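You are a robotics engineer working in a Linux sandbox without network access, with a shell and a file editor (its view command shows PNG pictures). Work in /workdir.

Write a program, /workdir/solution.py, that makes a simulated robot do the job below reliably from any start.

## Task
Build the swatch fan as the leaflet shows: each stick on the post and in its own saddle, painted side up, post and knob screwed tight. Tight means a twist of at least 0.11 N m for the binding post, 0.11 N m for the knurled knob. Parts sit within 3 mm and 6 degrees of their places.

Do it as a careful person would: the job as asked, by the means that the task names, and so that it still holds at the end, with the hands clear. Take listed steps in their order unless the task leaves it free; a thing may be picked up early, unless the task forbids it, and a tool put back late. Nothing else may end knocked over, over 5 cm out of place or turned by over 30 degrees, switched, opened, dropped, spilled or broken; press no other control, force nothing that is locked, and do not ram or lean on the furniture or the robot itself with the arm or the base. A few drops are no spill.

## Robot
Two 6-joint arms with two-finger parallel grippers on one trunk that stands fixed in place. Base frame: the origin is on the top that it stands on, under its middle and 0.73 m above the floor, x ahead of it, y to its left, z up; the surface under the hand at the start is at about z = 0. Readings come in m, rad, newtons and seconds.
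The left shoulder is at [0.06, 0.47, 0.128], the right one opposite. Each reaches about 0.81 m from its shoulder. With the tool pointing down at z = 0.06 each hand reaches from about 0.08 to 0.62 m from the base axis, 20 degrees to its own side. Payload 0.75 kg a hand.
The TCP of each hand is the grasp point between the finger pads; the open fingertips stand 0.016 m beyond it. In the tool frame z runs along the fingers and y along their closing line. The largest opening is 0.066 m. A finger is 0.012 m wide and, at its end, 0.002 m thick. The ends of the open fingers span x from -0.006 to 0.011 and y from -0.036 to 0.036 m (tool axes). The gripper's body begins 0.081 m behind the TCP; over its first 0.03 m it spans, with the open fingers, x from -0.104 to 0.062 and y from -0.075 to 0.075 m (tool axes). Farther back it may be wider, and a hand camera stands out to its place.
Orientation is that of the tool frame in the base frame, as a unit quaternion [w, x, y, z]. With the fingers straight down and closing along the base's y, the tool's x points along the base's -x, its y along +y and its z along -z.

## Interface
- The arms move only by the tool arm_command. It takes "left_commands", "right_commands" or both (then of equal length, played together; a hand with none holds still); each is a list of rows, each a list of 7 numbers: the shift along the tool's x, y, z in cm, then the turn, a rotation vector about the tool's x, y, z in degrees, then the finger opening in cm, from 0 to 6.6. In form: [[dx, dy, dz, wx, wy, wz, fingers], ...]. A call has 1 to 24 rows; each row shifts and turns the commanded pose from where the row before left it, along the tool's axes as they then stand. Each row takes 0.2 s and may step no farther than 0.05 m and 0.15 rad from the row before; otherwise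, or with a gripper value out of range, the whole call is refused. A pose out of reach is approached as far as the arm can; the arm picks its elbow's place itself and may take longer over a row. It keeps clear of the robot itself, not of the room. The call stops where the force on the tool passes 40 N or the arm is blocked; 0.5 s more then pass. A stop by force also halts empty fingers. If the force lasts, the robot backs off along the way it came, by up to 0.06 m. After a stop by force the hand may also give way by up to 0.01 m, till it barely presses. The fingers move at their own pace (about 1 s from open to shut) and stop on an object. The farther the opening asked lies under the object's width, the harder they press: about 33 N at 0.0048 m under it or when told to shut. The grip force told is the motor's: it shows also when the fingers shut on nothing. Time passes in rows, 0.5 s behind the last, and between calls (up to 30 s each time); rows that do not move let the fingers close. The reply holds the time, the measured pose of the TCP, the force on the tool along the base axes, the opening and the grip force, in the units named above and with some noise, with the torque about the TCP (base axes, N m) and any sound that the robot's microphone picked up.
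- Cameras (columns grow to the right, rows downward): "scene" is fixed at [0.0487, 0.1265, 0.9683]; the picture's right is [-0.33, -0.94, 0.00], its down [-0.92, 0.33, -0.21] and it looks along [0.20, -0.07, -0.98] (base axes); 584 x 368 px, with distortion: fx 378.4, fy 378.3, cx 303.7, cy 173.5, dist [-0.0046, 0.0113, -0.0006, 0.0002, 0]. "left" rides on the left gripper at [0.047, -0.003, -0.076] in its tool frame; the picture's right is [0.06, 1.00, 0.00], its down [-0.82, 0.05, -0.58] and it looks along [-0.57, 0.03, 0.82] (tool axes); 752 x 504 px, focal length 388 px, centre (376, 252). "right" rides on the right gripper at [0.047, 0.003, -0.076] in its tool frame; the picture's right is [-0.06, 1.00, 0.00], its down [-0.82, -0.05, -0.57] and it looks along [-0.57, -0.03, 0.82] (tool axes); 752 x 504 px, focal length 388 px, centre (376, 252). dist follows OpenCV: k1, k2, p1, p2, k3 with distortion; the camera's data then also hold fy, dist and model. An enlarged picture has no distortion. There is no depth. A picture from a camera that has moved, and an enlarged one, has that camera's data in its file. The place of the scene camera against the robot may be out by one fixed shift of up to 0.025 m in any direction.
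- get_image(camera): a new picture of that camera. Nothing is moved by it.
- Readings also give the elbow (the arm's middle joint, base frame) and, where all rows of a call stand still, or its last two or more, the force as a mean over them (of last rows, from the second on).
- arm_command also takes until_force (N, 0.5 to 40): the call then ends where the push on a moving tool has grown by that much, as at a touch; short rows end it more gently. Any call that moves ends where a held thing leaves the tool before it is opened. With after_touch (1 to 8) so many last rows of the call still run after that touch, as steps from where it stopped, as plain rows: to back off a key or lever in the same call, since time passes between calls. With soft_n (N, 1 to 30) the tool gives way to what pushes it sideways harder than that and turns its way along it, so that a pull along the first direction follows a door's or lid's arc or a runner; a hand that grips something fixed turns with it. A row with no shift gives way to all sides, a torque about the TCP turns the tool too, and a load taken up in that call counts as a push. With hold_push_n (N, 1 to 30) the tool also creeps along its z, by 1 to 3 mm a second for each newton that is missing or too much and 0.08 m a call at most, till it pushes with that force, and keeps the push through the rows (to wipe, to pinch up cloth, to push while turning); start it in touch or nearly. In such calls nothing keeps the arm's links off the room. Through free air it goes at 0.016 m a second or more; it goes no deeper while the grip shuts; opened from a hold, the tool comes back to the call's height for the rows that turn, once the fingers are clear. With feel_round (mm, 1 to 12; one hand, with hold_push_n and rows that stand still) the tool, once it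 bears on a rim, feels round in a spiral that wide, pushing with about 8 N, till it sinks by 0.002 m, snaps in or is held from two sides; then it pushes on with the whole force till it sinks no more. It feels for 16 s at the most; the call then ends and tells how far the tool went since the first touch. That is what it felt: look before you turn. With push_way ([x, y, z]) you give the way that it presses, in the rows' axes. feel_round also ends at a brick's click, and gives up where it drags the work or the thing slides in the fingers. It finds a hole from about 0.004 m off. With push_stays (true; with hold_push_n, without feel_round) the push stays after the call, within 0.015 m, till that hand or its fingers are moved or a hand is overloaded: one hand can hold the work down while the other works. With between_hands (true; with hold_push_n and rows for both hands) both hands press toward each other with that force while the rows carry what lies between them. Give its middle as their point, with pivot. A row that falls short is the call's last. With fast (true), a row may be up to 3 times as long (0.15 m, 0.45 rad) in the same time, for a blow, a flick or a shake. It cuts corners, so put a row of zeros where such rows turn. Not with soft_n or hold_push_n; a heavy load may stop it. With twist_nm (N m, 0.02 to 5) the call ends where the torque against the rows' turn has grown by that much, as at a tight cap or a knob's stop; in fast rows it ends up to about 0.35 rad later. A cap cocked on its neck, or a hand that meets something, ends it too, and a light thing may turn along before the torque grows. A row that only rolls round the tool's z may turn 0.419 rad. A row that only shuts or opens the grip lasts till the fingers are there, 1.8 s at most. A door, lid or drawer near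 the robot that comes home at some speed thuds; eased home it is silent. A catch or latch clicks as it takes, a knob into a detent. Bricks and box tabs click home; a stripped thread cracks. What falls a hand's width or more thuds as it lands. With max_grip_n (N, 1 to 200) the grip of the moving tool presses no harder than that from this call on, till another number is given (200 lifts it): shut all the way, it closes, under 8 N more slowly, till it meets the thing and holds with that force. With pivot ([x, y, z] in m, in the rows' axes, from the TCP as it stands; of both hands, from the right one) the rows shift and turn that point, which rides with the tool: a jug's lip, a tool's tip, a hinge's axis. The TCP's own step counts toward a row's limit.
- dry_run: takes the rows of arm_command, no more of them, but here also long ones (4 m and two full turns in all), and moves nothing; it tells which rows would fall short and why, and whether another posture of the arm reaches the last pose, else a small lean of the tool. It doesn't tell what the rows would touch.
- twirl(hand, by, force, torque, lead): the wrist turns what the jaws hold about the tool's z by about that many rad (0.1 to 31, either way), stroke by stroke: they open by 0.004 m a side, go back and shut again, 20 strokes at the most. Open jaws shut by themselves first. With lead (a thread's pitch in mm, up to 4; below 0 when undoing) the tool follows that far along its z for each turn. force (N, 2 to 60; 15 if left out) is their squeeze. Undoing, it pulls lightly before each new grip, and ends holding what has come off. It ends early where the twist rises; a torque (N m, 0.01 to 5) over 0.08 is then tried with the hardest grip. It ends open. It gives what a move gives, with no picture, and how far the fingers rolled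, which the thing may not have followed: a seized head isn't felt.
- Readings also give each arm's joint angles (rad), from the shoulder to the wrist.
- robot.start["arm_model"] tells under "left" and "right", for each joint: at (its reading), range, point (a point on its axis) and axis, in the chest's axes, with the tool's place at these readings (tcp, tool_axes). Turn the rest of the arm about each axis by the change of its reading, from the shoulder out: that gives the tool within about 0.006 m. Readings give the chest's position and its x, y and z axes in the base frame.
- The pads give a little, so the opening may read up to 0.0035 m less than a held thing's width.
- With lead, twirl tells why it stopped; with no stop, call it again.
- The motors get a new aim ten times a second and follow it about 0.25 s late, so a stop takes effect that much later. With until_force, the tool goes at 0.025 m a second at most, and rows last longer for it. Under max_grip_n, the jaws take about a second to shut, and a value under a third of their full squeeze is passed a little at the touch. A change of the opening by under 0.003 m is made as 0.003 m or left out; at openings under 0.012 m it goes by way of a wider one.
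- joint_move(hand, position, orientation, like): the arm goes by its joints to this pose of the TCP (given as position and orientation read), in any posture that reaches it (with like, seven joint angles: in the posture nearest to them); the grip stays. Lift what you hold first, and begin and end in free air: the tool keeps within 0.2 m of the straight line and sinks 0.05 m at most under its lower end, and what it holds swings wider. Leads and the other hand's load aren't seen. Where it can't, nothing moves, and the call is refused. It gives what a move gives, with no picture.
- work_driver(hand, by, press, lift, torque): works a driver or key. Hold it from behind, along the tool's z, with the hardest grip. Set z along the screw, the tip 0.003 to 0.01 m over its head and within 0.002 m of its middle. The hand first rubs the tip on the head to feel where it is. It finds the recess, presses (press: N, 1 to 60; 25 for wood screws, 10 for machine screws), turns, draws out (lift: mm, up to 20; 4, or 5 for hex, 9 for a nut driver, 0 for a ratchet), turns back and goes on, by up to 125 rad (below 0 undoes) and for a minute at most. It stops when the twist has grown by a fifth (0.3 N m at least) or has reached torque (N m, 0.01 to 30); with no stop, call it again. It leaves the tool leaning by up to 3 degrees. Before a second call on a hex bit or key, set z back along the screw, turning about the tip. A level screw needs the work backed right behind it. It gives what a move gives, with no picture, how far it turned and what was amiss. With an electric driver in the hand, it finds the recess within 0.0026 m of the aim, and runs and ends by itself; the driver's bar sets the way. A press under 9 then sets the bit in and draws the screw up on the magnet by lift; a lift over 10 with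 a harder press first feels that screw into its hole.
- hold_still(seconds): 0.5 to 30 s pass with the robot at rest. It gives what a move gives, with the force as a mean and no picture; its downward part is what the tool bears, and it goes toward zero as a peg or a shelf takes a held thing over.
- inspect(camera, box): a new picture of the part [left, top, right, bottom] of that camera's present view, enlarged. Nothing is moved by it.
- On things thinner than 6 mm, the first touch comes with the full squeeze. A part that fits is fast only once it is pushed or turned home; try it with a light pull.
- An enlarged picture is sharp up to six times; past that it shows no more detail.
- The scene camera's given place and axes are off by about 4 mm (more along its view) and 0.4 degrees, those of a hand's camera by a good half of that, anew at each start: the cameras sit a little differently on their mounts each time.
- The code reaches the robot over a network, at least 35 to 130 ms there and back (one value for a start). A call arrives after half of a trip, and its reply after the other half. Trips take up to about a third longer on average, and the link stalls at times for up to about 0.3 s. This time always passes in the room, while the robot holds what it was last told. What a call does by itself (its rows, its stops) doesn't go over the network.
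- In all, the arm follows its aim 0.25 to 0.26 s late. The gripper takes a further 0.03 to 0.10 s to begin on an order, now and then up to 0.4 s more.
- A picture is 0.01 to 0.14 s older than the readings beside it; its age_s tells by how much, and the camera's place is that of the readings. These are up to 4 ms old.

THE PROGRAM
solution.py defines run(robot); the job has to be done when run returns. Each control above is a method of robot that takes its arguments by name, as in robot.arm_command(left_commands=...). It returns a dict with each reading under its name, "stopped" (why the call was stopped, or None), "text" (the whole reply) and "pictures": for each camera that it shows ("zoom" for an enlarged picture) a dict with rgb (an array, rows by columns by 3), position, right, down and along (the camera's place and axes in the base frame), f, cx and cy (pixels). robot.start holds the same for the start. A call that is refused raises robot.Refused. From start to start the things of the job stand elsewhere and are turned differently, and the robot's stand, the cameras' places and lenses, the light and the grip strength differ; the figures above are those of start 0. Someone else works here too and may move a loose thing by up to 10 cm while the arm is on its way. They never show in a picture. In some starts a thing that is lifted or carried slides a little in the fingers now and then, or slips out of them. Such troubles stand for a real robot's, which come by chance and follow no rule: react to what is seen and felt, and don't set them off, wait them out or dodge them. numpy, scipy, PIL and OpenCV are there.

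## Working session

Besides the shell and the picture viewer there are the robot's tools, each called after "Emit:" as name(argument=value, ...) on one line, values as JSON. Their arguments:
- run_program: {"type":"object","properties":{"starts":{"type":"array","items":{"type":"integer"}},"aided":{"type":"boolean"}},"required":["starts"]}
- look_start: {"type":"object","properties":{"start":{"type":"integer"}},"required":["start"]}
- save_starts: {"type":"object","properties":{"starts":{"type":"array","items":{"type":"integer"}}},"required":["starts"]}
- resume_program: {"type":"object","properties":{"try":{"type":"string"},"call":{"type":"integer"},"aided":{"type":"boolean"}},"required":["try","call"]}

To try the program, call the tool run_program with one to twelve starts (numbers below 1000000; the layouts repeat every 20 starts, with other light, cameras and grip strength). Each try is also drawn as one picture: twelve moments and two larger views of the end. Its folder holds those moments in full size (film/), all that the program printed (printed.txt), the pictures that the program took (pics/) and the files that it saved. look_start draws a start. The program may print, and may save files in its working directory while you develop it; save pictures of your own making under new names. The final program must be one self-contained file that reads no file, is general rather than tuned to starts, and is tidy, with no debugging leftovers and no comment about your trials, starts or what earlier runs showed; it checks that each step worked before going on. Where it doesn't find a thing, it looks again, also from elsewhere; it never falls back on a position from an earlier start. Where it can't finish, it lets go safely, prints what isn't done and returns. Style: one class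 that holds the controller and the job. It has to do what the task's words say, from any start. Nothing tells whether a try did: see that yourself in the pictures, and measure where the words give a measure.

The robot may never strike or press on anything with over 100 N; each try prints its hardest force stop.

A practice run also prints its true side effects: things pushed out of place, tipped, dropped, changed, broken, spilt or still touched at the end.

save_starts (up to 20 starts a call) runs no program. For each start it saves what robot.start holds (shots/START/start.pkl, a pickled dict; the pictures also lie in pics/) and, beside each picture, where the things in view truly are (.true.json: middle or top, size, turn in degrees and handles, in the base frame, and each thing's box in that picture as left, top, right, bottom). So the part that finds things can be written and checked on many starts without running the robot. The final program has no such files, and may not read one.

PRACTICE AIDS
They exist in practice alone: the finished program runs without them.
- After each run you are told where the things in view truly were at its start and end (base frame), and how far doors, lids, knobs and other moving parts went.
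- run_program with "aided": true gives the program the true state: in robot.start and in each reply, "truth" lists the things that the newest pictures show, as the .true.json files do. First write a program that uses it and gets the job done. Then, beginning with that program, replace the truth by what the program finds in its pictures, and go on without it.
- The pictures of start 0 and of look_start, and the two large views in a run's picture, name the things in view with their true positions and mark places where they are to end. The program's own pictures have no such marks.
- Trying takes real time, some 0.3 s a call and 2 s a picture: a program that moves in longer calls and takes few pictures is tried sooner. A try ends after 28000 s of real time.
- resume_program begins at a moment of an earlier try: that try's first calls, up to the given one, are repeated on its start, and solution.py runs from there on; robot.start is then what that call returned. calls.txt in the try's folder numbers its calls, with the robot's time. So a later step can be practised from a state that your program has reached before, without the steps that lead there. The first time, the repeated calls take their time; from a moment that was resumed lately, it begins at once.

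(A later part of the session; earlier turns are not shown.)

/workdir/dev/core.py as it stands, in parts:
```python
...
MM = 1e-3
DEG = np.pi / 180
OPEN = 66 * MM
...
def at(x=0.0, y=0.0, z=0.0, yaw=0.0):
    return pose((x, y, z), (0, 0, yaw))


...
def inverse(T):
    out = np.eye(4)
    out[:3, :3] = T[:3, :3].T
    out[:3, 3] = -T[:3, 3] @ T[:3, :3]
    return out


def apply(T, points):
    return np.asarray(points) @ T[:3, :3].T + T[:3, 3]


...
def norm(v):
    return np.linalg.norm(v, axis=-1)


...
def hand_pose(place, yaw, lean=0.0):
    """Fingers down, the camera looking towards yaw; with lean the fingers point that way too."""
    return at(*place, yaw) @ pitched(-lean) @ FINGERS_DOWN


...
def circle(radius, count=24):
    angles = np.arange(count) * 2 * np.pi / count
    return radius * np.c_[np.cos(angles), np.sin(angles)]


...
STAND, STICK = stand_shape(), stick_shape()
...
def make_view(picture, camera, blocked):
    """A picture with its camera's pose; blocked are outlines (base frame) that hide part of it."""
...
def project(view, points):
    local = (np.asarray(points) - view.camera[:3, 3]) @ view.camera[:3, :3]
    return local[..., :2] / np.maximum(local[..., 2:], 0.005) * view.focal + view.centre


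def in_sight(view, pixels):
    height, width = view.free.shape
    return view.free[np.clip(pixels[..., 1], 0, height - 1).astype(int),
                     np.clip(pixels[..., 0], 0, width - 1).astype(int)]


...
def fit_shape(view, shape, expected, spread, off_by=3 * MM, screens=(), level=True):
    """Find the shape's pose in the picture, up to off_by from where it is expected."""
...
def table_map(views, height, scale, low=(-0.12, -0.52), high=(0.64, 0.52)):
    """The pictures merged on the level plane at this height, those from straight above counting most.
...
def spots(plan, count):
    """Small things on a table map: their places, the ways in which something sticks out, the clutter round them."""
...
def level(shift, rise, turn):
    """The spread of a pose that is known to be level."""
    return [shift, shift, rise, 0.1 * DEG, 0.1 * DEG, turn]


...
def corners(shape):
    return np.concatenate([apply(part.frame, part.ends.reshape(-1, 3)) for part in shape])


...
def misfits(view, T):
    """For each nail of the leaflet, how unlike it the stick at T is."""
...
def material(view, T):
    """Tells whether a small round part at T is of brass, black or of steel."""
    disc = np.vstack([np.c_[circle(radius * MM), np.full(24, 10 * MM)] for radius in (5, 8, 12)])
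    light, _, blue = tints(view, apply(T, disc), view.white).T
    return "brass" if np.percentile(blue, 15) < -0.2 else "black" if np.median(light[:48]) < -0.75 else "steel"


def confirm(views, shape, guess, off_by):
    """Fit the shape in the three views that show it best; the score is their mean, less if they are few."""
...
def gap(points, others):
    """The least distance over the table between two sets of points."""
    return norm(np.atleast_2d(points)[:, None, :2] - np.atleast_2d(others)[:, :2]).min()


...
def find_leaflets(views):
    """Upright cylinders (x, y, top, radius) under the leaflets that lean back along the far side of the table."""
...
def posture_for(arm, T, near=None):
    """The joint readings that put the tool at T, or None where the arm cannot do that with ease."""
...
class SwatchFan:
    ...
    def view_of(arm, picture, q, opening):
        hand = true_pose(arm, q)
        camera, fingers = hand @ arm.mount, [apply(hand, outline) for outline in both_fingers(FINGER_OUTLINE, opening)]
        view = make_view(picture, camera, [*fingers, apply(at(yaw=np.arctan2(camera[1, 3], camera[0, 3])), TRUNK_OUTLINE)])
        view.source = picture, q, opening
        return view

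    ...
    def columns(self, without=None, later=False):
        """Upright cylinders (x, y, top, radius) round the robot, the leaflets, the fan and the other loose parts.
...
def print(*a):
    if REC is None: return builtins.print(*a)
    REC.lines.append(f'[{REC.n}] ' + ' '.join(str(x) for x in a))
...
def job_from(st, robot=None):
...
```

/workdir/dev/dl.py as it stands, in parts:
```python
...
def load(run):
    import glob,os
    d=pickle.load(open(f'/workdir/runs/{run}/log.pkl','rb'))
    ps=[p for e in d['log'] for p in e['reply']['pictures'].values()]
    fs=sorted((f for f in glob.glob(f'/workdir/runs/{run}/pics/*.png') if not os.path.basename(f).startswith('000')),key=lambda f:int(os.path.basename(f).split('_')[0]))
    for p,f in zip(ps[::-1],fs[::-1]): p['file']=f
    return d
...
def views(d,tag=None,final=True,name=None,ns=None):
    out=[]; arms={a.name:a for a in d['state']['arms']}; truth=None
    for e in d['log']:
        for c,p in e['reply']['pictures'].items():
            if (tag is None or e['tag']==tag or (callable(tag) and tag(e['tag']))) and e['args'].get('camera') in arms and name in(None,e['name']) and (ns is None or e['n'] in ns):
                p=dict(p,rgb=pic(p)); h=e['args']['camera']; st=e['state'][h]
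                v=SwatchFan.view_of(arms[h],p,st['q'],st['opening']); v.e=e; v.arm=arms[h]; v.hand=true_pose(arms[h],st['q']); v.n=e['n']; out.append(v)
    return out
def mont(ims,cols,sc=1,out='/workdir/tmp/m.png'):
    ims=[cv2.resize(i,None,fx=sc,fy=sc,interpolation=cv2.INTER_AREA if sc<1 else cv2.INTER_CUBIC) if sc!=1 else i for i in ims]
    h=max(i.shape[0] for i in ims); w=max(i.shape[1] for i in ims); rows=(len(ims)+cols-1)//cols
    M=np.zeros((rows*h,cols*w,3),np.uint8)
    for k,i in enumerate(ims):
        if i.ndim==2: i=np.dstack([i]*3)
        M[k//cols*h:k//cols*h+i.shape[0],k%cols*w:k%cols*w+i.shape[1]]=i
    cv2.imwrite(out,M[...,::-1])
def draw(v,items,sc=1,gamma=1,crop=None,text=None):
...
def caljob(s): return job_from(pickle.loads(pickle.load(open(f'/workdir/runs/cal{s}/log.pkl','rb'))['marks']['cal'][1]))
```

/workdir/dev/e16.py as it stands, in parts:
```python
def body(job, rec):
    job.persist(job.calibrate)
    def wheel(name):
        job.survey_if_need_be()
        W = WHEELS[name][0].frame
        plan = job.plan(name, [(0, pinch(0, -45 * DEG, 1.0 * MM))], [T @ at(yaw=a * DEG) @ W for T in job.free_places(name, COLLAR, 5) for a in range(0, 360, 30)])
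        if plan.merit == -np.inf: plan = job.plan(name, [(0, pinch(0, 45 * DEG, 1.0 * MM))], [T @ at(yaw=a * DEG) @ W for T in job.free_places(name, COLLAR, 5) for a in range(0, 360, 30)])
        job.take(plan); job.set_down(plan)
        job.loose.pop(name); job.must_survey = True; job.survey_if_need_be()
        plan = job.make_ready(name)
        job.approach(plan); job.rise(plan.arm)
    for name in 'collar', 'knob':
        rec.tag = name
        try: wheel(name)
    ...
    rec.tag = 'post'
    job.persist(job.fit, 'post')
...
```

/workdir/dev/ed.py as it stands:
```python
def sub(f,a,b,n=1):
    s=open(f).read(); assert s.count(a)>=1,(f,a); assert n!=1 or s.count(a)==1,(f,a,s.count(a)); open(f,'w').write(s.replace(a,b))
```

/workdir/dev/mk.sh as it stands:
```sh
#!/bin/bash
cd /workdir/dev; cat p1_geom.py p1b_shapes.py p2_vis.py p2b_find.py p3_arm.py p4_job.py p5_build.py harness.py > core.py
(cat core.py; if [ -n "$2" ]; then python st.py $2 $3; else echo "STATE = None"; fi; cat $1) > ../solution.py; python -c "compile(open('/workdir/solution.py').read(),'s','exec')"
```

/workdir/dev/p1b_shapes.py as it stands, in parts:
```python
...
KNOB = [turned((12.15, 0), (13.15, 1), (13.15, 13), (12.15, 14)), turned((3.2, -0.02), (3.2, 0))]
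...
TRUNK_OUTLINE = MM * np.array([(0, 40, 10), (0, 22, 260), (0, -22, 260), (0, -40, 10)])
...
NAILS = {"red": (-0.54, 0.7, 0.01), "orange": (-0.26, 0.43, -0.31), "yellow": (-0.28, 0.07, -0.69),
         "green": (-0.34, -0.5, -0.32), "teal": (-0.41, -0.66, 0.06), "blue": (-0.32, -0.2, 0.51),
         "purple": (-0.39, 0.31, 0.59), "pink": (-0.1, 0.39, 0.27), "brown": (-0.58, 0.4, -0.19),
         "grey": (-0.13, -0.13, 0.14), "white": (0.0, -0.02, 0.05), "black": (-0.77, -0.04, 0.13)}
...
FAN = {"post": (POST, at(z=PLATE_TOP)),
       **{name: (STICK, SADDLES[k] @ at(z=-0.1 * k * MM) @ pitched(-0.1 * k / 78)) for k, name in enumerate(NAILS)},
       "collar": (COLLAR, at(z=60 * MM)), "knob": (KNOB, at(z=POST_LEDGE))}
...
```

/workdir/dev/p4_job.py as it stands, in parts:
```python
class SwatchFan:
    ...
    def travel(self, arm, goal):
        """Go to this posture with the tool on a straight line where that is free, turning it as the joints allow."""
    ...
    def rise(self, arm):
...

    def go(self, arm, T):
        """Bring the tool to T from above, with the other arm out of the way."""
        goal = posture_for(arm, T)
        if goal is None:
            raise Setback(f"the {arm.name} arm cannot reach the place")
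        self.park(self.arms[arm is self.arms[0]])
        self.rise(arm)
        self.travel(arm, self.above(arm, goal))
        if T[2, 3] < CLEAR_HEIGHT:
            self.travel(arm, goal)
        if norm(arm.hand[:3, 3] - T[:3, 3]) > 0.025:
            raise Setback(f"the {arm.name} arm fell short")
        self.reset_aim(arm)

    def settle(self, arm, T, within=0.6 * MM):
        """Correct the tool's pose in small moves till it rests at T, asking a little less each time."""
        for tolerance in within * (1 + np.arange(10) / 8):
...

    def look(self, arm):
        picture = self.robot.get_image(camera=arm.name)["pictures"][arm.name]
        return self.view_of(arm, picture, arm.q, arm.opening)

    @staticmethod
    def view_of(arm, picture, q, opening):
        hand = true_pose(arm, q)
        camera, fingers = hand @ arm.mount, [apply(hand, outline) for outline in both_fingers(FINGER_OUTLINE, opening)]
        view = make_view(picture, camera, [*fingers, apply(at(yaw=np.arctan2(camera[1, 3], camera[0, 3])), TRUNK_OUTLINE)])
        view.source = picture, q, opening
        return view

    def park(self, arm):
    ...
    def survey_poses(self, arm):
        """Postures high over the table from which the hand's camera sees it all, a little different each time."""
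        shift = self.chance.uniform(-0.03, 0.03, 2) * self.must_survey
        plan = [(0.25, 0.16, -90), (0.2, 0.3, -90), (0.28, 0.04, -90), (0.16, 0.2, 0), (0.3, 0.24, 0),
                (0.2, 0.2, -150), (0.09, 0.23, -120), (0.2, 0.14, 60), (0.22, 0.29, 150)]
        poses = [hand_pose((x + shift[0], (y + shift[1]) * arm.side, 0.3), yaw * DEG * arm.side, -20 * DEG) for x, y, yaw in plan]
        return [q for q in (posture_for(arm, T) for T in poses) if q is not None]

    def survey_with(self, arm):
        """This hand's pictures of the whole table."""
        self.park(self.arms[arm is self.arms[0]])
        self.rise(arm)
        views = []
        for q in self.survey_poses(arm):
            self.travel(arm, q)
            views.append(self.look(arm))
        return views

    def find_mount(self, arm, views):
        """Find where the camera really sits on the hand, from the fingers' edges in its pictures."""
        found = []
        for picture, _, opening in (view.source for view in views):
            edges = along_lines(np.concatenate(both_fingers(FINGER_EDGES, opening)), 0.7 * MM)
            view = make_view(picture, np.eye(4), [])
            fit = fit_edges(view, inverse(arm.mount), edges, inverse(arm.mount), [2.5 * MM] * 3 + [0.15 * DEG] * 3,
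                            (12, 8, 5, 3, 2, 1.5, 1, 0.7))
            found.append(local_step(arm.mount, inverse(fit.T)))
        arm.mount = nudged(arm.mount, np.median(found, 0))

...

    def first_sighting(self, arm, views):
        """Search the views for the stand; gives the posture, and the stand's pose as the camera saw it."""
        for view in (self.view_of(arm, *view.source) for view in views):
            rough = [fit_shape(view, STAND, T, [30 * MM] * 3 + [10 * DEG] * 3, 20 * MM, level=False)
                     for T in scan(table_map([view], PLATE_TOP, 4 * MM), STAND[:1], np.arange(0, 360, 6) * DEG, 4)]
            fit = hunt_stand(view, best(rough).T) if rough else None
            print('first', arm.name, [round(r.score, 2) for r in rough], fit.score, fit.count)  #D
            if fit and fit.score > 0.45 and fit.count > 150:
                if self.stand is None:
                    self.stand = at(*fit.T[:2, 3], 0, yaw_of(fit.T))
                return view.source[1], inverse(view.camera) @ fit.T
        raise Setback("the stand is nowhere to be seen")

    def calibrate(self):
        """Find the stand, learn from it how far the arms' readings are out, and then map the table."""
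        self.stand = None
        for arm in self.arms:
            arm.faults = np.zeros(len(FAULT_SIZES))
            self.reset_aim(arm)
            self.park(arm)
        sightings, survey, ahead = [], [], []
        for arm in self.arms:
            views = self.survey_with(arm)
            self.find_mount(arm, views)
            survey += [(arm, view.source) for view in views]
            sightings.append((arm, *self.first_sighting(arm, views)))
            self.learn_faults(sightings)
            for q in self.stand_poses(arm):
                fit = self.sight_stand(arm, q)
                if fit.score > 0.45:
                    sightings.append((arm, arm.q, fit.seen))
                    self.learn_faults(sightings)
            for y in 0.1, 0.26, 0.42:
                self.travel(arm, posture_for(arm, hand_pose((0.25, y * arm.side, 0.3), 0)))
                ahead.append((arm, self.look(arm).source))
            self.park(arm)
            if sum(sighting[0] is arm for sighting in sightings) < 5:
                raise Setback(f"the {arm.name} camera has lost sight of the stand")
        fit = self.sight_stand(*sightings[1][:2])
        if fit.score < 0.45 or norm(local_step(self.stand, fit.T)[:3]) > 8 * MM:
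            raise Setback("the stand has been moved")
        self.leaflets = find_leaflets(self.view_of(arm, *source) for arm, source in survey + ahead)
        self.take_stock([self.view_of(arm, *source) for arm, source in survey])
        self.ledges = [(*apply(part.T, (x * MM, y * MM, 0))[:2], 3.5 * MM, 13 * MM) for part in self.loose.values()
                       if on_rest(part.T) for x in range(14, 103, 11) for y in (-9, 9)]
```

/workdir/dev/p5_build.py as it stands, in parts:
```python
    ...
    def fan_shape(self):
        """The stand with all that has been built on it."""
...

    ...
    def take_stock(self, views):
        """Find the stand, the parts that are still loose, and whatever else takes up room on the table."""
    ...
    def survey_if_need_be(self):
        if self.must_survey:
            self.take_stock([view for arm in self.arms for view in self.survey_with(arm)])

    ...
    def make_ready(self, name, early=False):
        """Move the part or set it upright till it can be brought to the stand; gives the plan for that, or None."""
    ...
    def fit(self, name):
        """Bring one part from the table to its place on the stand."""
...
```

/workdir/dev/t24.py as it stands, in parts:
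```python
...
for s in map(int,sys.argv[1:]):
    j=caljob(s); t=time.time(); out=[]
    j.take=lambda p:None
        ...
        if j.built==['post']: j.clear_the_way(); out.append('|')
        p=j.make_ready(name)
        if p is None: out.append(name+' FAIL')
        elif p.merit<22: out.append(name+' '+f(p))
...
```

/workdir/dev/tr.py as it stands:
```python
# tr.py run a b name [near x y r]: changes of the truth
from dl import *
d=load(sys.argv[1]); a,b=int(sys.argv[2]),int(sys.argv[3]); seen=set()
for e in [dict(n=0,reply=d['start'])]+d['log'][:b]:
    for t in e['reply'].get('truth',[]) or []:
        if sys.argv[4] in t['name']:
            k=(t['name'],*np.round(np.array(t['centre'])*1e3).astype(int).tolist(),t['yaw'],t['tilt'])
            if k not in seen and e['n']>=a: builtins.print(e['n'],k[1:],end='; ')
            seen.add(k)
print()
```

```bash
cd /workdir/dev; cat > t59.py <<'E'
from dl import *
import core, glob, os
ims=[]
for r in('033_start113','032_start19'):
    d=load(r); n0=d['marks']['calibrate'][0]; job=job_from(pickle.loads(d['marks']['calibrate'][1])); T=job.loose['grey'].T
    ns=[e['n'] for e in d['log'][:n0] if e['name']=='get_image']; vs=[v for v in views(d,ns=ns) if v.camera[2,3]>0.33]
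    o=apply(T,corners(STICK)); print([round(float(in_sight(v,project(v,o)).mean()),2) for v in vs], job.loose['grey'].T[:3,3])
    for v in vs[:7]:
        im=v.rgb.copy(); im[~v.free,0]=150; ims.append(im)
mont(ims,7,0.36)
E
python t59.py
```

```text
[0.46, 0.18, 1.0, 0.74, 0.54, 0.46, 0.0, 0.6, 0.0, 0.0, 0.0, 0.05, 0.0, 0.0] [0.4  0.12 0.01]
[0.54, 0.55, 0.83, 0.59, 0.0, 1.0, 0.46, 0.0, 0.0, 0.0, 0.0, 0.0, 0.0, 0.0] [0.38 0.3  0.01]
```

View /workdir/tmp/m.png

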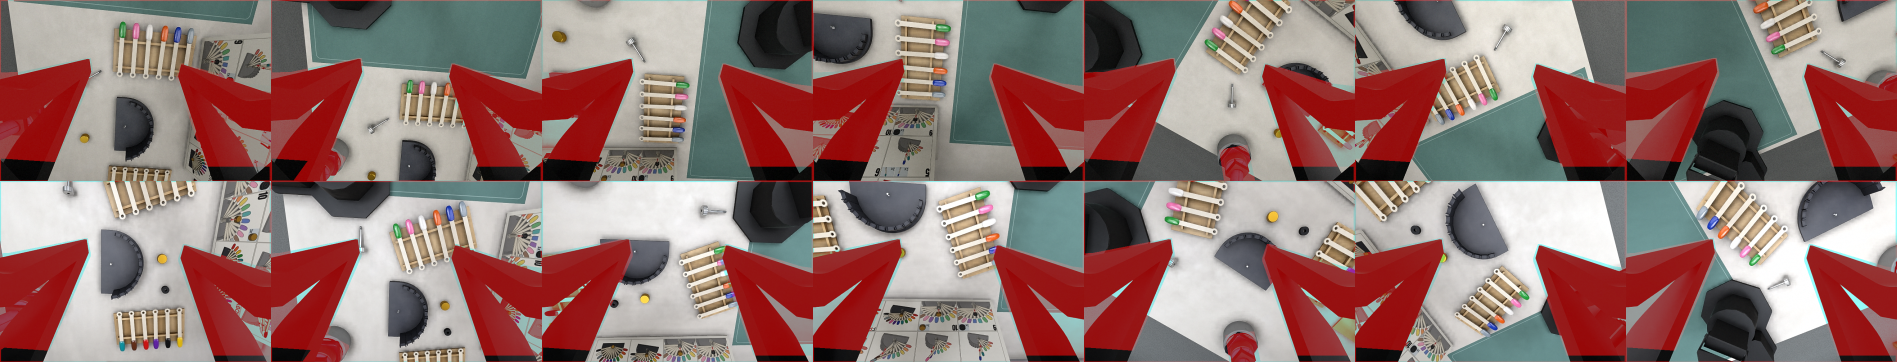

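```bash
cd /workdir/dev; cat > t60.py <<'E'
from dl import *
job=job_from(pickle.load(open('/workdir/tmp/job0.pkl','rb')))
rng=np.random.default_rng(1)
# sticks: half as on racks, half anywhere ; small parts anywhere
S=[]
while len(S)<1500:
    x,y=rng.uniform(-0.05,0.52),rng.uniform(-0.42,0.42); yaw=rng.uniform(0,6.3) if len(S)%2 else np.sign(y)*np.pi/2+rng.normal()*.2
    if min(np.hypot(x-.06,abs(y)-.47)-.15,np.hypot(x,y)-.08)>0 and (x>0.08 or abs(y)<.3) and (x<0.44 or len(S)%3==0):
        S.append(apply(at(x,y,.015,yaw),[(r,t,0) for r in(-.068,-.03,0,.03,.068) for t in(-.008,.008)]) if len(S)%3 and x>0.05 else apply(at(x,y,.01),np.c_[circle(.014,10),np.zeros(10)]))
S=np.array(S); pic=dict(rgb=np.zeros((504,752,3),np.uint8),f=388,cx=376,cy=252)
def seen(p):
    out=0
    for a in job.arms:
        q=posture_for(a,hand_pose((p[0],p[1]*a.side,.3),p[2]*DEG*a.side,p[3]*DEG))
        if q is None: return None
        v=job.view_of(a,pic,q,OPEN); d=norm(S.mean(1)[:,:2]-v.camera[:2,3])
        out=out+(in_sight(v,project(v,S)).all(1)&(d<0.42))*1
    return out
cur=[(0.25,0.16,-90,-20),(0.2,0.3,-90,-20),(0.16,0.2,0,-20),(0.3,0.24,0,-20),(0.2,0.2,-150,-20),(0.09,0.23,-120,-20),(0.2,0.14,60,-20),(0.22,0.29,150,-20)]
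C={p:seen(p) for p in cur}
val=lambda n:np.array([0,.35,.9,1])[np.minimum(n,3)].mean()
rep=lambda n:print([round((n>=k).mean(),3) for k in(1,2,3)],val(n))
n=sum(C.values()); rep(n)
cand={}
for x in(.1,.16,.22,.28,.34):
  for y in(.08,.14,.2,.26,.32,.38,.44):
    if np.hypot(x-.06,y-.47)<.2 or np.hypot(x,y)<.2: continue
    for w in range(-150,181,30):
        s=seen((x,y,w,-20))
        if s is not None and all(posture_for(job.arms[0],hand_pose((x+dx,y+dy,.3),w*DEG,-20*DEG)) is not None for dx,dy in((.02,-.02),(-.02,.02))): cand[x,y,w,-20]=s
print(len(cand))
for k in range(3):
    p=max(cand,key=lambda p:val(n+cand[p])); n=n+cand[p]; C[p]=cand[p]; print(p); rep(n)
for p in cur: print('without',p,round(val(n-C[p]),3))
m=S.mean(1); print((m[n<2][:,:2]*100).round().astype(int).tolist()[:60])
E
python t60.py
```

```text
Traceback (most recent call last):
  File "/workdir/dev/t60.py", line 23, in <module>
    n=sum(C.values()); rep(n)
TypeError: unsupported operand type(s) for +: 'int' and 'NoneType'
```

```bash
cd /workdir/dev; python - <<'E'
from ed import sub
sub('t60.py','C={p:seen(p) for p in cur}','C={p:seen(p) for p in cur}; print([p for p in C if C[p] is None]); C={p:s for p,s in C.items() if s is not None}; cur=list(C)')
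E
python t60.py; python - <<'E'
from dl import *
for s in (0,1,2,3):
  job=job_from(pickle.load(open(f'/workdir/tmp/job{s}.pkl','rb')))
  print([[int(posture_for(a,hand_pose((x,y*a.side,.3),w*DEG*a.side,-20*DEG)) is not None) for x,y,w in[(0.25,0.16,-90),(0.2,0.3,-90),(0.28,0.04,-90),(0.16,0.2,0),(0.3,0.24,0),(0.2,0.2,-150),(0.09,0.23,-120),(0.2,0.14,60),(0.22,0.29,150)]] for a in job.arms])
E
```

```text
[(0.25, 0.16, -90, -20)]
[np.float64(0.998), np.float64(0.939), np.float64(0.755)] 0.9411
234
(0.34, 0.32, -90, -20)
[np.float64(0.999), np.float64(0.991), np.float64(0.876)] 0.9826
(0.34, 0.2, 180, -20)
[np.float64(1.0), np.float64(0.998), np.float64(0.952)] 0.9941000000000001
(0.22, 0.08, 60, -20)
[np.float64(1.0), np.float64(0.999), np.float64(0.989)] 0.9985
without (0.2, 0.3, -90, -20) 0.996
without (0.16, 0.2, 0, -20) 0.993
without (0.3, 0.24, 0, -20) 0.994
without (0.2, 0.2, -150, -20) 0.997
without (0.09, 0.23, -120, -20) 0.996
without (0.2, 0.14, 60, -20) 0.993
without (0.22, 0.29, 150, -20) 0.993
[[43, 42]]
[[1, 1, 0, 1, 1, 1, 1, 1, 1], [0, 1, 0, 1, 1, 1, 1, 1, 1]]
[[1, 1, 0, 1, 1, 1, 1, 1, 1], [1, 1, 0, 1, 1, 1, 1, 1, 1]]
[[1, 1, 0, 1, 1, 1, 1, 1, 1], [1, 1, 0, 1, 1, 1, 1, 1, 1]]
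[[1, 1, 0, 1, 1, 1, 1, 1, 1], [1, 1, 0, 1, 1, 1, 1, 1, 1]]
```

```bash
cd /workdir/dev; python - <<'E'
from ed import sub
sub('p4_job.py','''        plan = [(0.25, 0.16, -90), (0.2, 0.3, -90), (0.28, 0.04, -90), (0.16, 0.2, 0), (0.3, 0.24, 0),
                (0.2, 0.2, -150), (0.09, 0.23, -120), (0.2, 0.14, 60), (0.22, 0.29, 150)]''','''        plan = [(0.24, 0.17, -90), (0.2, 0.3, -90), (0.16, 0.2, 0), (0.3, 0.24, 0), (0.2, 0.14, 60),
                (0.34, 0.32, -90), (0.09, 0.23, -120), (0.2, 0.2, -150), (0.34, 0.2, 180), (0.22, 0.29, 150)]''')
sub('p4_job.py','''    def look(self, arm):
        picture = self.robot.get_image(camera=arm.name)["pictures"][arm.name]
        return self.view_of(arm, picture, arm.q, arm.opening)
''','''    def shot(self, arm):
        """A new picture from the arm's camera, with the readings that tell where that was."""
        return arm, self.robot.get_image(camera=arm.name)["pictures"][arm.name], arm.q, arm.opening

    def look(self, arm):
        return self.view_of(*self.shot(arm))
''')
sub('p4_job.py','''        view = make_view(picture, camera, [*fingers, apply(at(yaw=np.arctan2(camera[1, 3], camera[0, 3])), TRUNK_OUTLINE)])
        view.source = picture, q, opening
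        return view
''','''        return make_view(picture, camera, [*fingers, apply(at(yaw=np.arctan2(camera[1, 3], camera[0, 3])), TRUNK_OUTLINE)])
''')
sub('p4_job.py','''    def survey_with(self, arm):
        """This hand's pictures of the whole table."""
        self.park(self.arms[arm is self.arms[0]])
        self.rise(arm)
        views = []
        for q in self.survey_poses(arm):
            self.travel(arm, q)
            views.append(self.look(arm))
        return views

    def find_mount(self, arm, views):''','''    def shots_from(self, arm, postures):
        """Takes a picture from each of these postures in turn."""
        self.park(self.arms[arm is self.arms[0]])
        self.rise(arm)
        for q in postures:
            if q is not None:
                self.travel(arm, q)
                yield self.shot(arm)

    @staticmethod
    def find_mount(arm, shots):''')
sub('p4_job.py','''        for picture, _, opening in (view.source for view in views):''','''        for _, picture, _, opening in shots:''')
sub('p4_job.py','''        poses = [hand_pose((x + shift[0], (y + shift[1]) * arm.side, 0.3), yaw * DEG * arm.side, -20 * DEG) for x, y, yaw in plan]
        return [q for q in (posture_for(arm, T) for T in poses) if q is not None]''','''        return [posture_for(arm, hand_pose((x + shift[0], (y + shift[1]) * arm.side, 0.3), yaw * DEG * arm.side, -20 * DEG))
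                for x, y, yaw in plan]''')
sub('p4_job.py','''    def first_sighting(self, arm, views):
        """Search the views for the stand; gives the posture, and the stand's pose as the camera saw it."""
        for view in (self.view_of(arm, *view.source) for view in views):
''','''    def first_sighting(self, shots):
        """Search the pictures for the stand; gives the arm, its posture, and the stand's pose as the camera saw it."""
        for arm, picture, q, opening in shots:
            view = self.view_of(arm, picture, q, opening)
''')
sub('p4_job.py','return view.source[1], inverse(view.camera) @ fit.T','return arm, q, inverse(view.camera) @ fit.T')
sub('p4_job.py','''            views = self.survey_with(arm)
            self.find_mount(arm, views)
            survey += [(arm, view.source) for view in views]
            sightings.append((arm, *self.first_sighting(arm, views)))
''','''            shots = list(self.shots_from(arm, self.survey_poses(arm)))
            survey += shots
            self.find_mount(arm, shots)
            sightings.append(self.first_sighting(shots))
''')
sub('p4_job.py','''            for y in 0.1, 0.26, 0.42:
                self.travel(arm, posture_for(arm, hand_pose((0.25, y * arm.side, 0.3), 0)))
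                ahead.append((arm, self.look(arm).source))
''','''            ahead += self.shots_from(arm, [posture_for(arm, hand_pose((0.3, y * arm.side, 0.3), 0, 25 * DEG))
                                           for y in (0.1, 0.2, 0.3)])
''')
sub('p4_job.py','''find_leaflets(self.view_of(arm, *source) for arm, source in survey + ahead)
        self.take_stock([self.view_of(arm, *source) for arm, source in survey])''','''find_leaflets(self.view_of(*shot) for shot in survey + ahead)
        self.take_stock([self.view_of(*shot) for shot in survey])''')
sub('p5_build.py','''[view for arm in self.arms for view in self.survey_with(arm)]''','''[self.view_of(*shot) for arm in self.arms for shot in self.shots_from(arm, self.survey_poses(arm))]''')
sub('p5_build.py','''            self.park(self.arms[arm is self.arms[0]])
            for q in self.survey_poses(arm)[:4]:
                if self.unseen:
                    self.rise(arm)
                    self.travel(arm, q)
                    view = self.look(arm)
                    stand = fit_shape(view, self.fan_shape(), self.stand, level(4 * MM, 4 * MM, 2 * DEG), 10 * MM).T
                    print('inspect', np.array([misfits(view, stand @ FAN[name][1])[k] for k, name in enumerate(NAILS)]))  #D
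                    self.unseen = [name for k, name in enumerate(NAILS)
                                   if name in self.unseen and misfits(view, stand @ FAN[name][1])[k] > 0.4]
''','''            for shot in self.shots_from(arm, self.survey_poses(arm)[:4]):
                view = self.view_of(*shot)
                stand = fit_shape(view, self.fan_shape(), self.stand, level(4 * MM, 4 * MM, 2 * DEG), 10 * MM).T
                print('inspect', np.array([misfits(view, stand @ FAN[name][1])[k] for k, name in enumerate(NAILS)]))  #D
                self.unseen = [name for k, name in enumerate(NAILS)
                               if name in self.unseen and misfits(view, stand @ FAN[name][1])[k] > 0.4]
                if not self.unseen:
                    return
''')
sub('t24.py','j=caljob(s);',"j=job_from(pickle.load(open(f'/workdir/tmp/job{s}.pkl','rb')));")
sub('t24.py',"        p=j.make_ready(name)\n","        if name not in j.loose: j.built.append(name); continue\n        p=j.make_ready(name)\n")
E
./mk.sh e16.py; grep -n "source\b" p4_job.py harness.py dl.py | head; python - <<'E'
from dl import *
for s in (0,1,2,3):
  job=job_from(pickle.load(open(f'/workdir/tmp/job{s}.pkl','rb')))
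  print([[int(q is not None) for q in job.survey_poses(a)+[posture_for(a, hand_pose((0.3, y * a.side, 0.3), 0, 25 * DEG)) for y in (0.1, 0.2, 0.3)]] for a in job.arms])
E
(OMP_NUM_THREADS=1 python t24.py 0 1 2 3 4 5 6 7 8 9 > ../tmp/a.txt 2>&1 & OMP_NUM_THREADS=1 python t24.py 10 11 12 13 14 15 16 17 18 19 > ../tmp/b.txt 2>&1; wait); cat ../tmp/a.txt ../tmp/b.txt
```

```text
harness.py:4:import resource, pickle, time, base64, zlib, traceback, builtins
harness.py:57:        builtins.print('built', len(job.built), job.unseen, [l.replace('Setback: ', '').replace('stopped in ', '')[:60] for l in rec.lines if '] Setback: ' in l], 'calls', rec.n, 'cpu', round(time.process_time() - t), 'MB', resource.getrusage(resource.RUSAGE_SELF).ru_maxrss // 1024)
[[1, 1, 1, 1, 1, 1, 1, 1, 1, 1, 1, 1, 1], [1, 1, 1, 1, 1, 1, 1, 1, 1, 1, 1, 1, 1]]
[[1, 1, 1, 1, 1, 1, 1, 1, 1, 1, 1, 1, 1], [1, 1, 1, 1, 1, 1, 1, 1, 1, 1, 1, 1, 1]]
[[1, 1, 1, 1, 1, 1, 1, 1, 1, 1, 1, 1, 1], [1, 1, 1, 1, 1, 1, 1, 1, 1, 1, 1, 1, 1]]
[[1, 1, 1, 1, 1, 1, 1, 1, 1, 1, 1, 1, 1], [1, 1, 1, 1, 1, 1, 1, 1, 1, 1, 1, 1, 1]]
0 [post l-35:38 [104 296]>[117   5]] | [orange l0:28 [345 267]>[104 113]] 8
1 [post l0:38 [170 -59]>[154   7]] [post l-28:33 [154   7]>[383 -94]] [grey l0:36 [289  93]>[346 121]] | 13
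2 [post r20:36 [ 311 -148]>[334 -98]] [post l-35:37 [334 -98]>[318 -62]] [grey l0:36 [238  95]>[323 190]] [knob r0:39 [326  20]>[  80 -160]] | 18
3 [post l-28:14 [476 351]>[163 101]] [collar l0:39 [376 100]>[125  90]] | 15
4 [post l-35:38 [481 295]>[293  96]] | 5
5 [post l0:39 [342  -1]>[ 109 -108]] [post r-35:26 [ 109 -108]>[288  72]] [green l0:33 [229  93]>[137  85]] | 16
6 [post l-28:35 [370 375]>[318 -77]] [collar l0:39 [337  -0]>[115 105]] | 9
7 [post l20:36 [113  79]>[136 113]] [post l-35:38 [136 113]>[123 -72]] [knob r0:38 [ 259 -108]>[  95 -115]] [collar l0:39 [344  45]>[305 155]] | 18
8 [post r-35:37 [118   4]>[109 114]] | 5
9 [post l0:38 [305 148]>[ 74 127]] [post l-28:35 [ 74 127]>[299  71]] | 10
10 [post r20:36 [131 -11]>[169   3]] [post r-28:33 [169   3]>[163  99]] [knob l0:39 [309  90]>[165  40]] | 16
11 [post l-28:35 [442 197]>[318 -27]] | 5
12 [post l-35:38 [138 257]>[ 108 -137]] | 5
13 [post l-28:34 [115  89]>[163 -27]] | [orange l0:28 [330 121]>[159  53]] 6
14 [post l-35:38 [120 196]>[117  -5]] [collar l0:37 [372  85]>[135  45]] | 8
15 [post r-20:36 [ 79 -10]>[ 113 -124]] [post r-28:26 [ 113 -124]>[283 -68]] [knob r0:39 [340 -31]>[ 110 -120]] | [green l0:27 [ 70 173]>[152 150]] 20
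16 [post l0:39 [387  91]>[153  79]] [post l-28:35 [153  79]>[374  11]] | 11
17 [post l0:39 [315  88]>[343  39]] [post r-28:34 [343  39]>[353  34]] | [yellow r0:29 [ 355 -129]>[  89 -218]] 11
18 [post l-28:35 [473 246]>[373  -7]] [blue l0:35 [271 200]>[113 -45]] [collar l0:39 [390  66]>[400 150]] | [yellow r0:35 [442 -54]>[ 191 -123]] 14
19 [post l35:35 [ 83 280]>[ 84 183]] [post l-35:37 [ 84 183]>[113  68]] [green l0:34 [215 235]>[ 94 223]] [knob l0:39 [327 133]>[150 -75]] | pink l-12:22 16
```

Emit:
run_program(starts=[303,313,309,315], aided=true)

```text
start 303: the program ran to its end; ended at 590 s after 352 calls; force stops 0; side effects: none; picture: runs/041_start303/film.png
truly, at the start (base frame, m): swatch stick middle [0.229, -0.113, 0.018], turned -93.0 degrees; swatch stick middle [0.268, 0.334, 0.018], turned 86.0 degrees; swatch stick middle [0.334, -0.12, 0.018], turned -93.0 degrees; swatch stick middle [0.164, 0.339, 0.018], turned 86.0 degrees; swatch stick middle [0.157, -0.109, 0.018], turned -95.0 degrees; swatch stick middle [0.302, 0.332, 0.018], turned 87.0 degrees; swatch stick middle [0.262, -0.115, 0.018], turned -95.0 degrees; swatch stick middle [0.198, 0.337, 0.018], turned 87.0 degrees; swatch stick middle [0.193, -0.111, 0.018], turned -94.0 degrees; swatch stick middle [0.336, 0.33, 0.018], turned 88.0 degrees; swatch stick middle [0.231, 0.335, 0.018], turned 88.0 degrees; swatch stick middle [0.298, -0.118, 0.018], turned -94.0 degrees; spacer collar middle [0.379, 0.101, 0.005], turned 142.0 degrees; binding post middle [0.507, 0.369, 0.008], turned 72.0 degrees; knurled knob middle [0.112, 0.196, 0.007], turned -7.0 degrees; stick rest middle [0.246, -0.112, 0.008], turned -94.0 degrees
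truly, at the end (base frame, m): swatch stick middle [0.229, -0.113, 0.018], turned -93.0 degrees; swatch stick middle [0.268, 0.334, 0.018], turned 86.0 degrees; swatch stick middle [0.334, -0.12, 0.018], turned -93.0 degrees; swatch stick middle [0.164, 0.339, 0.018], turned 86.0 degrees; swatch stick middle [0.157, -0.109, 0.018], turned -95.0 degrees; swatch stick middle [0.302, 0.332, 0.018], turned 87.0 degrees; swatch stick middle [0.262, -0.115, 0.018], turned -95.0 degrees; swatch stick middle [0.198, 0.337, 0.018], turned 87.0 degrees; swatch stick middle [0.193, -0.111, 0.018], turned -94.0 degrees; swatch stick middle [0.336, 0.33, 0.018], turned 88.0 degrees; swatch stick middle [0.231, 0.335, 0.018], turned 88.0 degrees; swatch stick middle [0.298, -0.118, 0.018], turned -94.0 degrees; spacer collar middle [0.182, 0.115, 0.005], turned 68.0 degrees; binding post middle [0.243, 0.121, 0.046], turned 75.0 degrees; knurled knob middle [0.174, 0.172, 0.007], turned -7.0 degrees; fan stand middle [0.273, 0.119, 0.032], turned -95.0 degrees
built 1 ['red', 'orange', 'yellow', 'green', 'teal', 'blue', 'purple', 'pink', 'brown', 'grey', 'white', 'black'] ["[191]  RuntimeError('the knob is not where it was')"] calls 352 cpu 106 MB 310

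start 313: the program ran to its end; ended at 791 s after 458 calls; force stops 0; side effects: none; picture: runs/041_start313/film.png
truly, at the start (base frame, m): swatch stick middle [0.29, -0.25, 0.018], turned -91.0 degrees; swatch stick middle [0.329, 0.182, 0.018], turned 89.0 degrees; swatch stick middle [0.395, -0.253, 0.018], turned -91.0 degrees; swatch stick middle [0.224, 0.182, 0.018], turned 89.0 degrees; swatch stick middle [0.218, -0.247, 0.018], turned -93.0 degrees; swatch stick middle [0.363, 0.182, 0.018], turned 90.0 degrees; swatch stick middle [0.323, -0.251, 0.018], turned -93.0 degrees; swatch stick middle [0.258, 0.182, 0.018], turned 90.0 degrees; swatch stick middle [0.254, -0.248, 0.018], turned -92.0 degrees; swatch stick middle [0.396, 0.182, 0.018], turned 91.0 degrees; swatch stick middle [0.291, 0.182, 0.018], turned 91.0 degrees; swatch stick middle [0.359, -0.252, 0.018], turned -92.0 degrees; spacer collar middle [0.513, -0.239, 0.005], turned 70.0 degrees; binding post middle [0.144, 0.107, 0.008], turned 71.0 degrees; knurled knob middle [0.125, -0.087, 0.007], turned 50.0 degrees; leaflet middle [0.54, 0.026, 0.133], turned -87.0 degrees
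truly, at the end (base frame, m): 
built 1 ['red', 'orange', 'yellow', 'green', 'teal', 'blue', 'purple', 'pink', 'brown', 'grey', 'white', 'black'] ["[283]  RuntimeError('the knob is not where it was')"] calls 458 cpu 138 MB 314

start 309: the program ran to its end; ended at 904 s after 560 calls; force stops 0; side effects: none; picture: runs/041_start309/film.png
truly, at the start (base frame, m): swatch stick middle [0.224, -0.194, 0.018], turned -70.0 degrees; swatch stick middle [0.229, 0.244, 0.018], turned 89.0 degrees; swatch stick middle [0.323, -0.159, 0.018], turned -70.0 degrees; swatch stick middle [0.124, 0.244, 0.018], turned 89.0 degrees; swatch stick middle [0.156, -0.217, 0.018], turned -72.0 degrees; swatch stick middle [0.263, 0.244, 0.018], turned 90.0 degrees; swatch stick middle [0.255, -0.183, 0.018], turned -72.0 degrees; swatch stick middle [0.158, 0.244, 0.018], turned 90.0 degrees; swatch stick middle [0.19, -0.205, 0.018], turned -71.0 degrees; swatch stick middle [0.297, 0.244, 0.018], turned 91.0 degrees; swatch stick middle [0.192, 0.244, 0.018], turned 91.0 degrees; swatch stick middle [0.289, -0.171, 0.018], turned -71.0 degrees; spacer collar middle [0.385, -0.049, 0.005], turned 153.0 degrees; binding post middle [0.342, 0.148, 0.008], turned 37.0 degrees; knurled knob middle [0.016, -0.102, 0.007], turned -158.0 degrees; stick rest middle [0.21, 0.242, 0.008], turned -90.0 degrees
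truly, at the end (base frame, m): swatch stick middle [0.224, -0.194, 0.018], turned -70.0 degrees; swatch stick middle [0.323, -0.159, 0.018], turned -70.0 degrees; swatch stick middle [0.124, 0.244, 0.018], turned 89.0 degrees; swatch stick middle [0.156, -0.217, 0.018], turned -72.0 degrees; swatch stick middle [0.263, 0.244, 0.018], turned 90.0 degrees; swatch stick middle [0.255, -0.183, 0.018], turned -72.0 degrees; swatch stick middle [0.158, 0.244, 0.018], turned 90.0 degrees; swatch stick middle [0.19, -0.205, 0.018], turned -71.0 degrees; swatch stick middle [0.297, 0.244, 0.018], turned 91.0 degrees; swatch stick middle [0.192, 0.244, 0.018], turned 91.0 degrees; swatch stick middle [0.289, -0.171, 0.018], turned -71.0 degrees; spacer collar middle [0.113, -0.062, 0.005], turned -9.0 degrees; binding post middle [0.194, 0.019, 0.046], turned -112.0 degrees; knurled knob middle [0.133, 0.07, 0.013], turned -140.0 degrees; fan stand middle [0.224, 0.017, 0.032], turned -93.0 degrees; stick rest middle [0.239, -0.186, 0.008], turned -71.0 degrees
built 1 ['red', 'orange', 'yellow', 'green', 'teal', 'blue', 'purple', 'pink', 'brown', 'grey', 'white', 'black'] ["[284]  RuntimeError('the knob is not where it was')"] calls 560 cpu 148 MB 315

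start 315: the program ran to its end; ended at 817 s after 474 calls; force stops 0; side effects: none; picture: runs/041_start315/film.png
truly, at the start (base frame, m): swatch stick middle [0.2, -0.224, 0.018], turned -75.0 degrees; swatch stick middle [0.15, 0.26, 0.018], turned 109.0 degrees; swatch stick middle [0.302, -0.198, 0.018], turned -75.0 degrees; swatch stick middle [0.051, 0.225, 0.018], turned 109.0 degrees; swatch stick middle [0.131, -0.242, 0.018], turned -77.0 degrees; swatch stick middle [0.182, 0.272, 0.018], turned 110.0 degrees; swatch stick middle [0.232, -0.216, 0.018], turned -77.0 degrees; swatch stick middle [0.083, 0.236, 0.018], turned 110.0 degrees; swatch stick middle [0.166, -0.233, 0.018], turned -76.0 degrees; swatch stick middle [0.214, 0.283, 0.018], turned 111.0 degrees; swatch stick middle [0.115, 0.248, 0.018], turned 111.0 degrees; swatch stick middle [0.267, -0.207, 0.018], turned -76.0 degrees; spacer collar middle [0.37, 0.01, 0.005], turned -99.0 degrees; binding post middle [0.105, -0.016, 0.008], turned 63.0 degrees; knurled knob middle [0.333, -0.038, 0.007], turned 34.0 degrees; stick rest middle [0.216, -0.218, 0.008], turned -76.0 degrees
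truly, at the end (base frame, m): swatch stick middle [0.2, -0.224, 0.018], turned -75.0 degrees; swatch stick middle [0.15, 0.26, 0.018], turned 109.0 degrees; swatch stick middle [0.302, -0.198, 0.018], turned -75.0 degrees; swatch stick middle [0.051, 0.225, 0.018], turned 109.0 degrees; swatch stick middle [0.131, -0.242, 0.018], turned -77.0 degrees; swatch stick middle [0.182, 0.272, 0.018], turned 110.0 degrees; swatch stick middle [0.232, -0.216, 0.018], turned -77.0 degrees; swatch stick middle [0.083, 0.236, 0.018], turned 110.0 degrees; swatch stick middle [0.166, -0.233, 0.018], turned -76.0 degrees; swatch stick middle [0.214, 0.283, 0.018], turned 111.0 degrees; swatch stick middle [0.115, 0.248, 0.018], turned 111.0 degrees; swatch stick middle [0.267, -0.207, 0.018], turned -76.0 degrees; spacer collar middle [0.117, -0.074, 0.01], turned 141.0 degrees; binding post middle [0.195, 0.017, 0.046], turned -15.0 degrees; knurled knob middle [0.073, 0.135, 0.007], turned -123.0 degrees; fan stand middle [0.225, 0.016, 0.032], turned -91.0 degrees
built 1 ['red', 'orange', 'yellow', 'green', 'teal', 'blue', 'purple', 'pink', 'brown', 'grey', 'white', 'black'] ["[189]  RuntimeError('the collar is not where it was')"] calls 474 cpu 149 MB 316
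```

```bash
cd /workdir/dev; for s in 303 313 309 315; do echo == $s; grep -a -e leaflet ../runs/041_start$s/out.txt | cut -c1-90; grep -a stock ../runs/041_start$s/out.txt | grep -o -e "^\[[0-9]*\]" -e "'collar': [^]]*]" -e "'knob': [^]]*]" | tr '\n' ' '; echo; grep -a -e "locate collar" -e "locate knob" -e Setback ../runs/041_start$s/out.txt | awk '{printf "%s %s %s | ", $1,$3,$4}'; echo; python tr.py 041_start$s 0 300 collar;  python tr.py 041_start$s 0 400 knob; done
```

```text
== 303
[98] leaflet 1456 812 [ 500.89 -112.54  430.92  284.28] 10
[98] leaflet 326 126 [ 487.72 -464.42  484.94 -305.03] 1
[98] leaflet 50 24 [ 343.58 -279.95  341.63 -252.08] 4
[98] 'collar': [375.0, 102.0, -0.0, 0, 0.62] 'knob': [108.0, 197.0, -0.0, -1, 0.64] [167] 'collar': [168.0, 116.0, -0.0, 180, 0.62, 'rim'] 'knob': [107.0, 196.0, 0.0, 0, 0.63] [240] 'collar': [178.0, 115.0, -0.0, 0, 0.62] 'knob': [170.0, 171.0, 0.0, 0, 0.65] 
[102] collar 0.74 | [104] collar 0.76 | [173] collar 0.69 | [175] collar 0.69 | [184] collar 0.72 | [186] collar 0.72 | [191] knob 0.0 | [191] RuntimeError('the knob | 
0 (379, 101, 5, 142.0, 0); 112 (378, 98, 5, 127.0, 0); 113 (377, 98, 29, 127.0, 0); 114 (377, 98, 109, 127.0, 0); 115 (170, 115, 112, 90.0, 90); 116 (170, 115, 24, 90.0, 90); 118 (171, 116, 10, 90.0, 90); 120 (171, 115, 10, 90.0, 90); 178 (182, 115, 5, 68.0, 0); 
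0 (112, 196, 7, -7.0, 0); 190 (174, 172, 7, -7.0, 0); 
== 313
[98] leaflet 1558 1139 [ 452.8  -177.01  431.61  227.37] 3
[98] leaflet 47 21 [ 350.   -480.37  343.4  -404.95] 5
[98] leaflet 11 0 0 -29
[98] 'collar': [510.0, -238.0, 0.0, 0, 0.58] [173] 'collar': [168.0, -129.0, -0.0, 27, 0.6, 'rim'] 'knob': [121.0, -84.0, -0.0, 0, 0.57] [267] 'collar': [146.0, -142.0, -0.0, 0, 0.57] 'knob': [179.0, -57.0, 0.0, -154, 0.57, 'rim'] [334] 'collar': [146.0, -142.0, -0.0, 0, 0.6] 'knob': [191.0, -54.0, -0.0, -165, 0.58, 'rim'] 
[104] collar 0.74 | [106] collar 0.75 | [177] collar 0.69 | [179] collar 0.71 | [188] collar 0.74 | [190] collar 0.74 | [195] knob 0.67 | [197] knob 0.68 | [271] knob 0.65 | [273] knob 0.62 | [283] knob 0.32 | [283] RuntimeError('the knob | 
0 (513, -239, 5, 70.0, 0); 115 (514, -239, 30, 69.0, 0); 116 (513, -239, 109, 69.0, 0); 117 (168, -136, 114, 120.0, 90); 118 (170, -136, 27, 120.0, 90); 119 (169, -138, 24, 120.0, 90); 120 (171, -133, 11, 119.0, 94); 122 (171, -132, 10, 120.0, 91); 124 (171, -132, 10, 121.0, 90); 
0 (125, -87, 7, 50.0, 0); 
== 309
[99] leaflet 1529 1103 [ 438.54 -295.21  445.83  122.41] -1
[99] leaflet 63 23 [ 435.93 -450.04  439.69 -396.34] -4
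[99] leaflet 13 7 [ 305.11 -384.82  301.19 -376.78] 26
[99] 'collar': [384.0, -49.0, -0.0, 0, 0.64] 'knob': [13.0, -101.0, 0.0, 0, 0.62] [176] 'collar': [118.0, -51.0, -0.0, 59, 0.61, 'rim'] 'knob': [13.0, -101.0, 0.0, 0, 0.63] [267] 'collar': [111.0, -63.0, -0.0, 0, 0.67] 'knob': [119.0, 81.0, -0.0, 120, 0.58, 'rim'] [335] 'collar': [111.0, -62.0, -0.0, 0, 0.66] 'knob': [130.0, 69.0, -0.0, 129, 0.56, 'rim'] 
[105] collar 0.75 | [107] collar 0.75 | [182] collar 0.64 | [184] collar 0.69 | [193] collar 0.68 | [195] collar 0.67 | [200] knob 0.67 | [202] knob 0.67 | [273] knob 0.66 | [275] knob 0.67 | [284] knob 0.31 | [284] RuntimeError('the knob | 
0 (385, -49, 5, 153.0, 0); 117 (386, -48, 5, 147.0, 0); 118 (387, -48, 29, 147.0, 0); 119 (388, -47, 111, 147.0, 0); 120 (117, -53, 111, -31.0, 90); 121 (118, -53, 25, -31.0, 90); 122 (119, -54, 24, -31.0, 90); 123 (119, -52, 10, -31.0, 90); 124 (119, -53, 10, -31.0, 90); 125 (120, -52, 10, -31.0, 90); 187 (113, -62, 5, -9.0, 180); 
0 (16, -102, 7, -158.0, 0); 210 (16, -101, 7, -158.0, 0); 211 (16, -101, 32, -158.0, 0); 212 (15, -88, 113, -158.0, 0); 213 (119, 86, 111, -151.0, 89); 214 (122, 83, 26, -150.0, 90); 215 (123, 84, 25, -150.0, 90); 216 (123, 82, 13, -150.0, 90); 217 (122, 82, 13, -150.0, 90); 219 (122, 81, 13, -150.0, 90); 278 (133, 70, 13, -140.0, 90); 
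== 315
[99] leaflet 2267 1623 [ 407.84 -176.    407.84  244.  ] 0
[99] leaflet 95 35 [ 317.81 -432.95  316.27 -344.83] 1
[99] leaflet 1 0 0 -30
[99] 'knob': [341.0, -31.0, -0.0, 0, 0.61] 'collar': [379.0, 17.0, -0.0, 0, 0.6] [172] 'knob': [341.0, -31.0, -0.0, 0, 0.61] 'collar': [130.0, -66.0, -0.0, 59, 0.57, 'rim'] [238] 'knob': [341.0, -32.0, -0.0, 0, 0.61] 'collar': [125.0, -70.0, -0.0, 49, 0.57, 'rim'] [313] 'knob': [88.0, 122.0, 0.0, -60, 0.57, 'rim'] 'collar': [125.0, -70.0, -0.0, 50, 0.62, 'rim'] 
[105] collar 0.74 | [107] collar 0.74 | [178] collar 0.69 | [180] collar 0.68 | [189] collar 0.16 | [189] RuntimeError('the collar | [242] knob 0.68 | [244] knob 0.64 | [319] knob 0.67 | [321] knob 0.66 | [330] knob 0.61 | [332] knob 0.61 | 
0 (370, 10, 5, -99.0, 0); 115 (370, 9, 5, -99.0, 0); 116 (370, 8, 29, -99.0, 0); 117 (369, 8, 111, -99.0, 0); 118 (147, -64, 113, 129.0, 88); 119 (118, -74, 113, 149.0, 90); 120 (118, -73, 27, 149.0, 90); 121 (118, -74, 25, 148.0, 90); 122 (119, -70, 11, 149.0, 90); 125 (119, -69, 12, 150.0, 90); 126 (121, -70, 10, 150.0, 90); 183 (115, -77, 11, 180.0, 109); 184 (117, -74, 10, 141.0, 90); 
0 (333, -38, 7, 34.0, 0); 254 (334, -38, 7, 34.0, 0); 255 (332, -39, 30, 34.0, 0); 256 (331, -39, 110, 34.0, 1); 257 (82, 116, 112, -150.0, 89); 258 (83, 116, 26, -150.0, 89); 260 (83, 116, 13, -150.0, 89); 261 (82, 116, 13, -150.0, 89); 262 (83, 119, 13, -151.0, 90); 264 (83, 118, 13, -151.0, 90); 324 (73, 135, 7, -123.0, 0); 
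```

```bash
cd /workdir/dev; cat > t56.py <<'E'
from dl import *
d=load('041_start313'); job=job_from(pickle.loads(d['marks']['calibrate'][1])); X=np.array([0.125,-0.087,0]); ims=[]
ns=[e['n'] for e in d['log'][:98] if e['name']=='get_image']
vs=[v for v in views(d,ns=ns) if v.camera[2,3]>0.33 and abs(v.hand[2,2])>0.92]; print(len(vs)); plan=table_map(vs,0.011,0.002)
for k,(T,ways,cl) in enumerate(spots(plan,200)):
    if norm(T[:3,3]-X)<0.03:
        s=confirm(vs,KNOB,T,12*MM); print(k,T[:3,3]*1e3,cl,s.score,[material(*x) for x in s.views],gap(T[:3,3],job.columns()[:,:3]))
        for v,t in s.views: ims.append(draw(v,[(KNOB,t)],3,1,(240,240),text=round(fit_shape(v,KNOB,t,level(3*MM,2*MM,2*DEG),4*MM).score,2)))
mont(ims,8)
E
python t56.py
```

```text
20
9 [126. -88.   0.] 0.05632116 0.575213603754807 ['steel', 'steel', 'steel'] 0.11694457403680202
```

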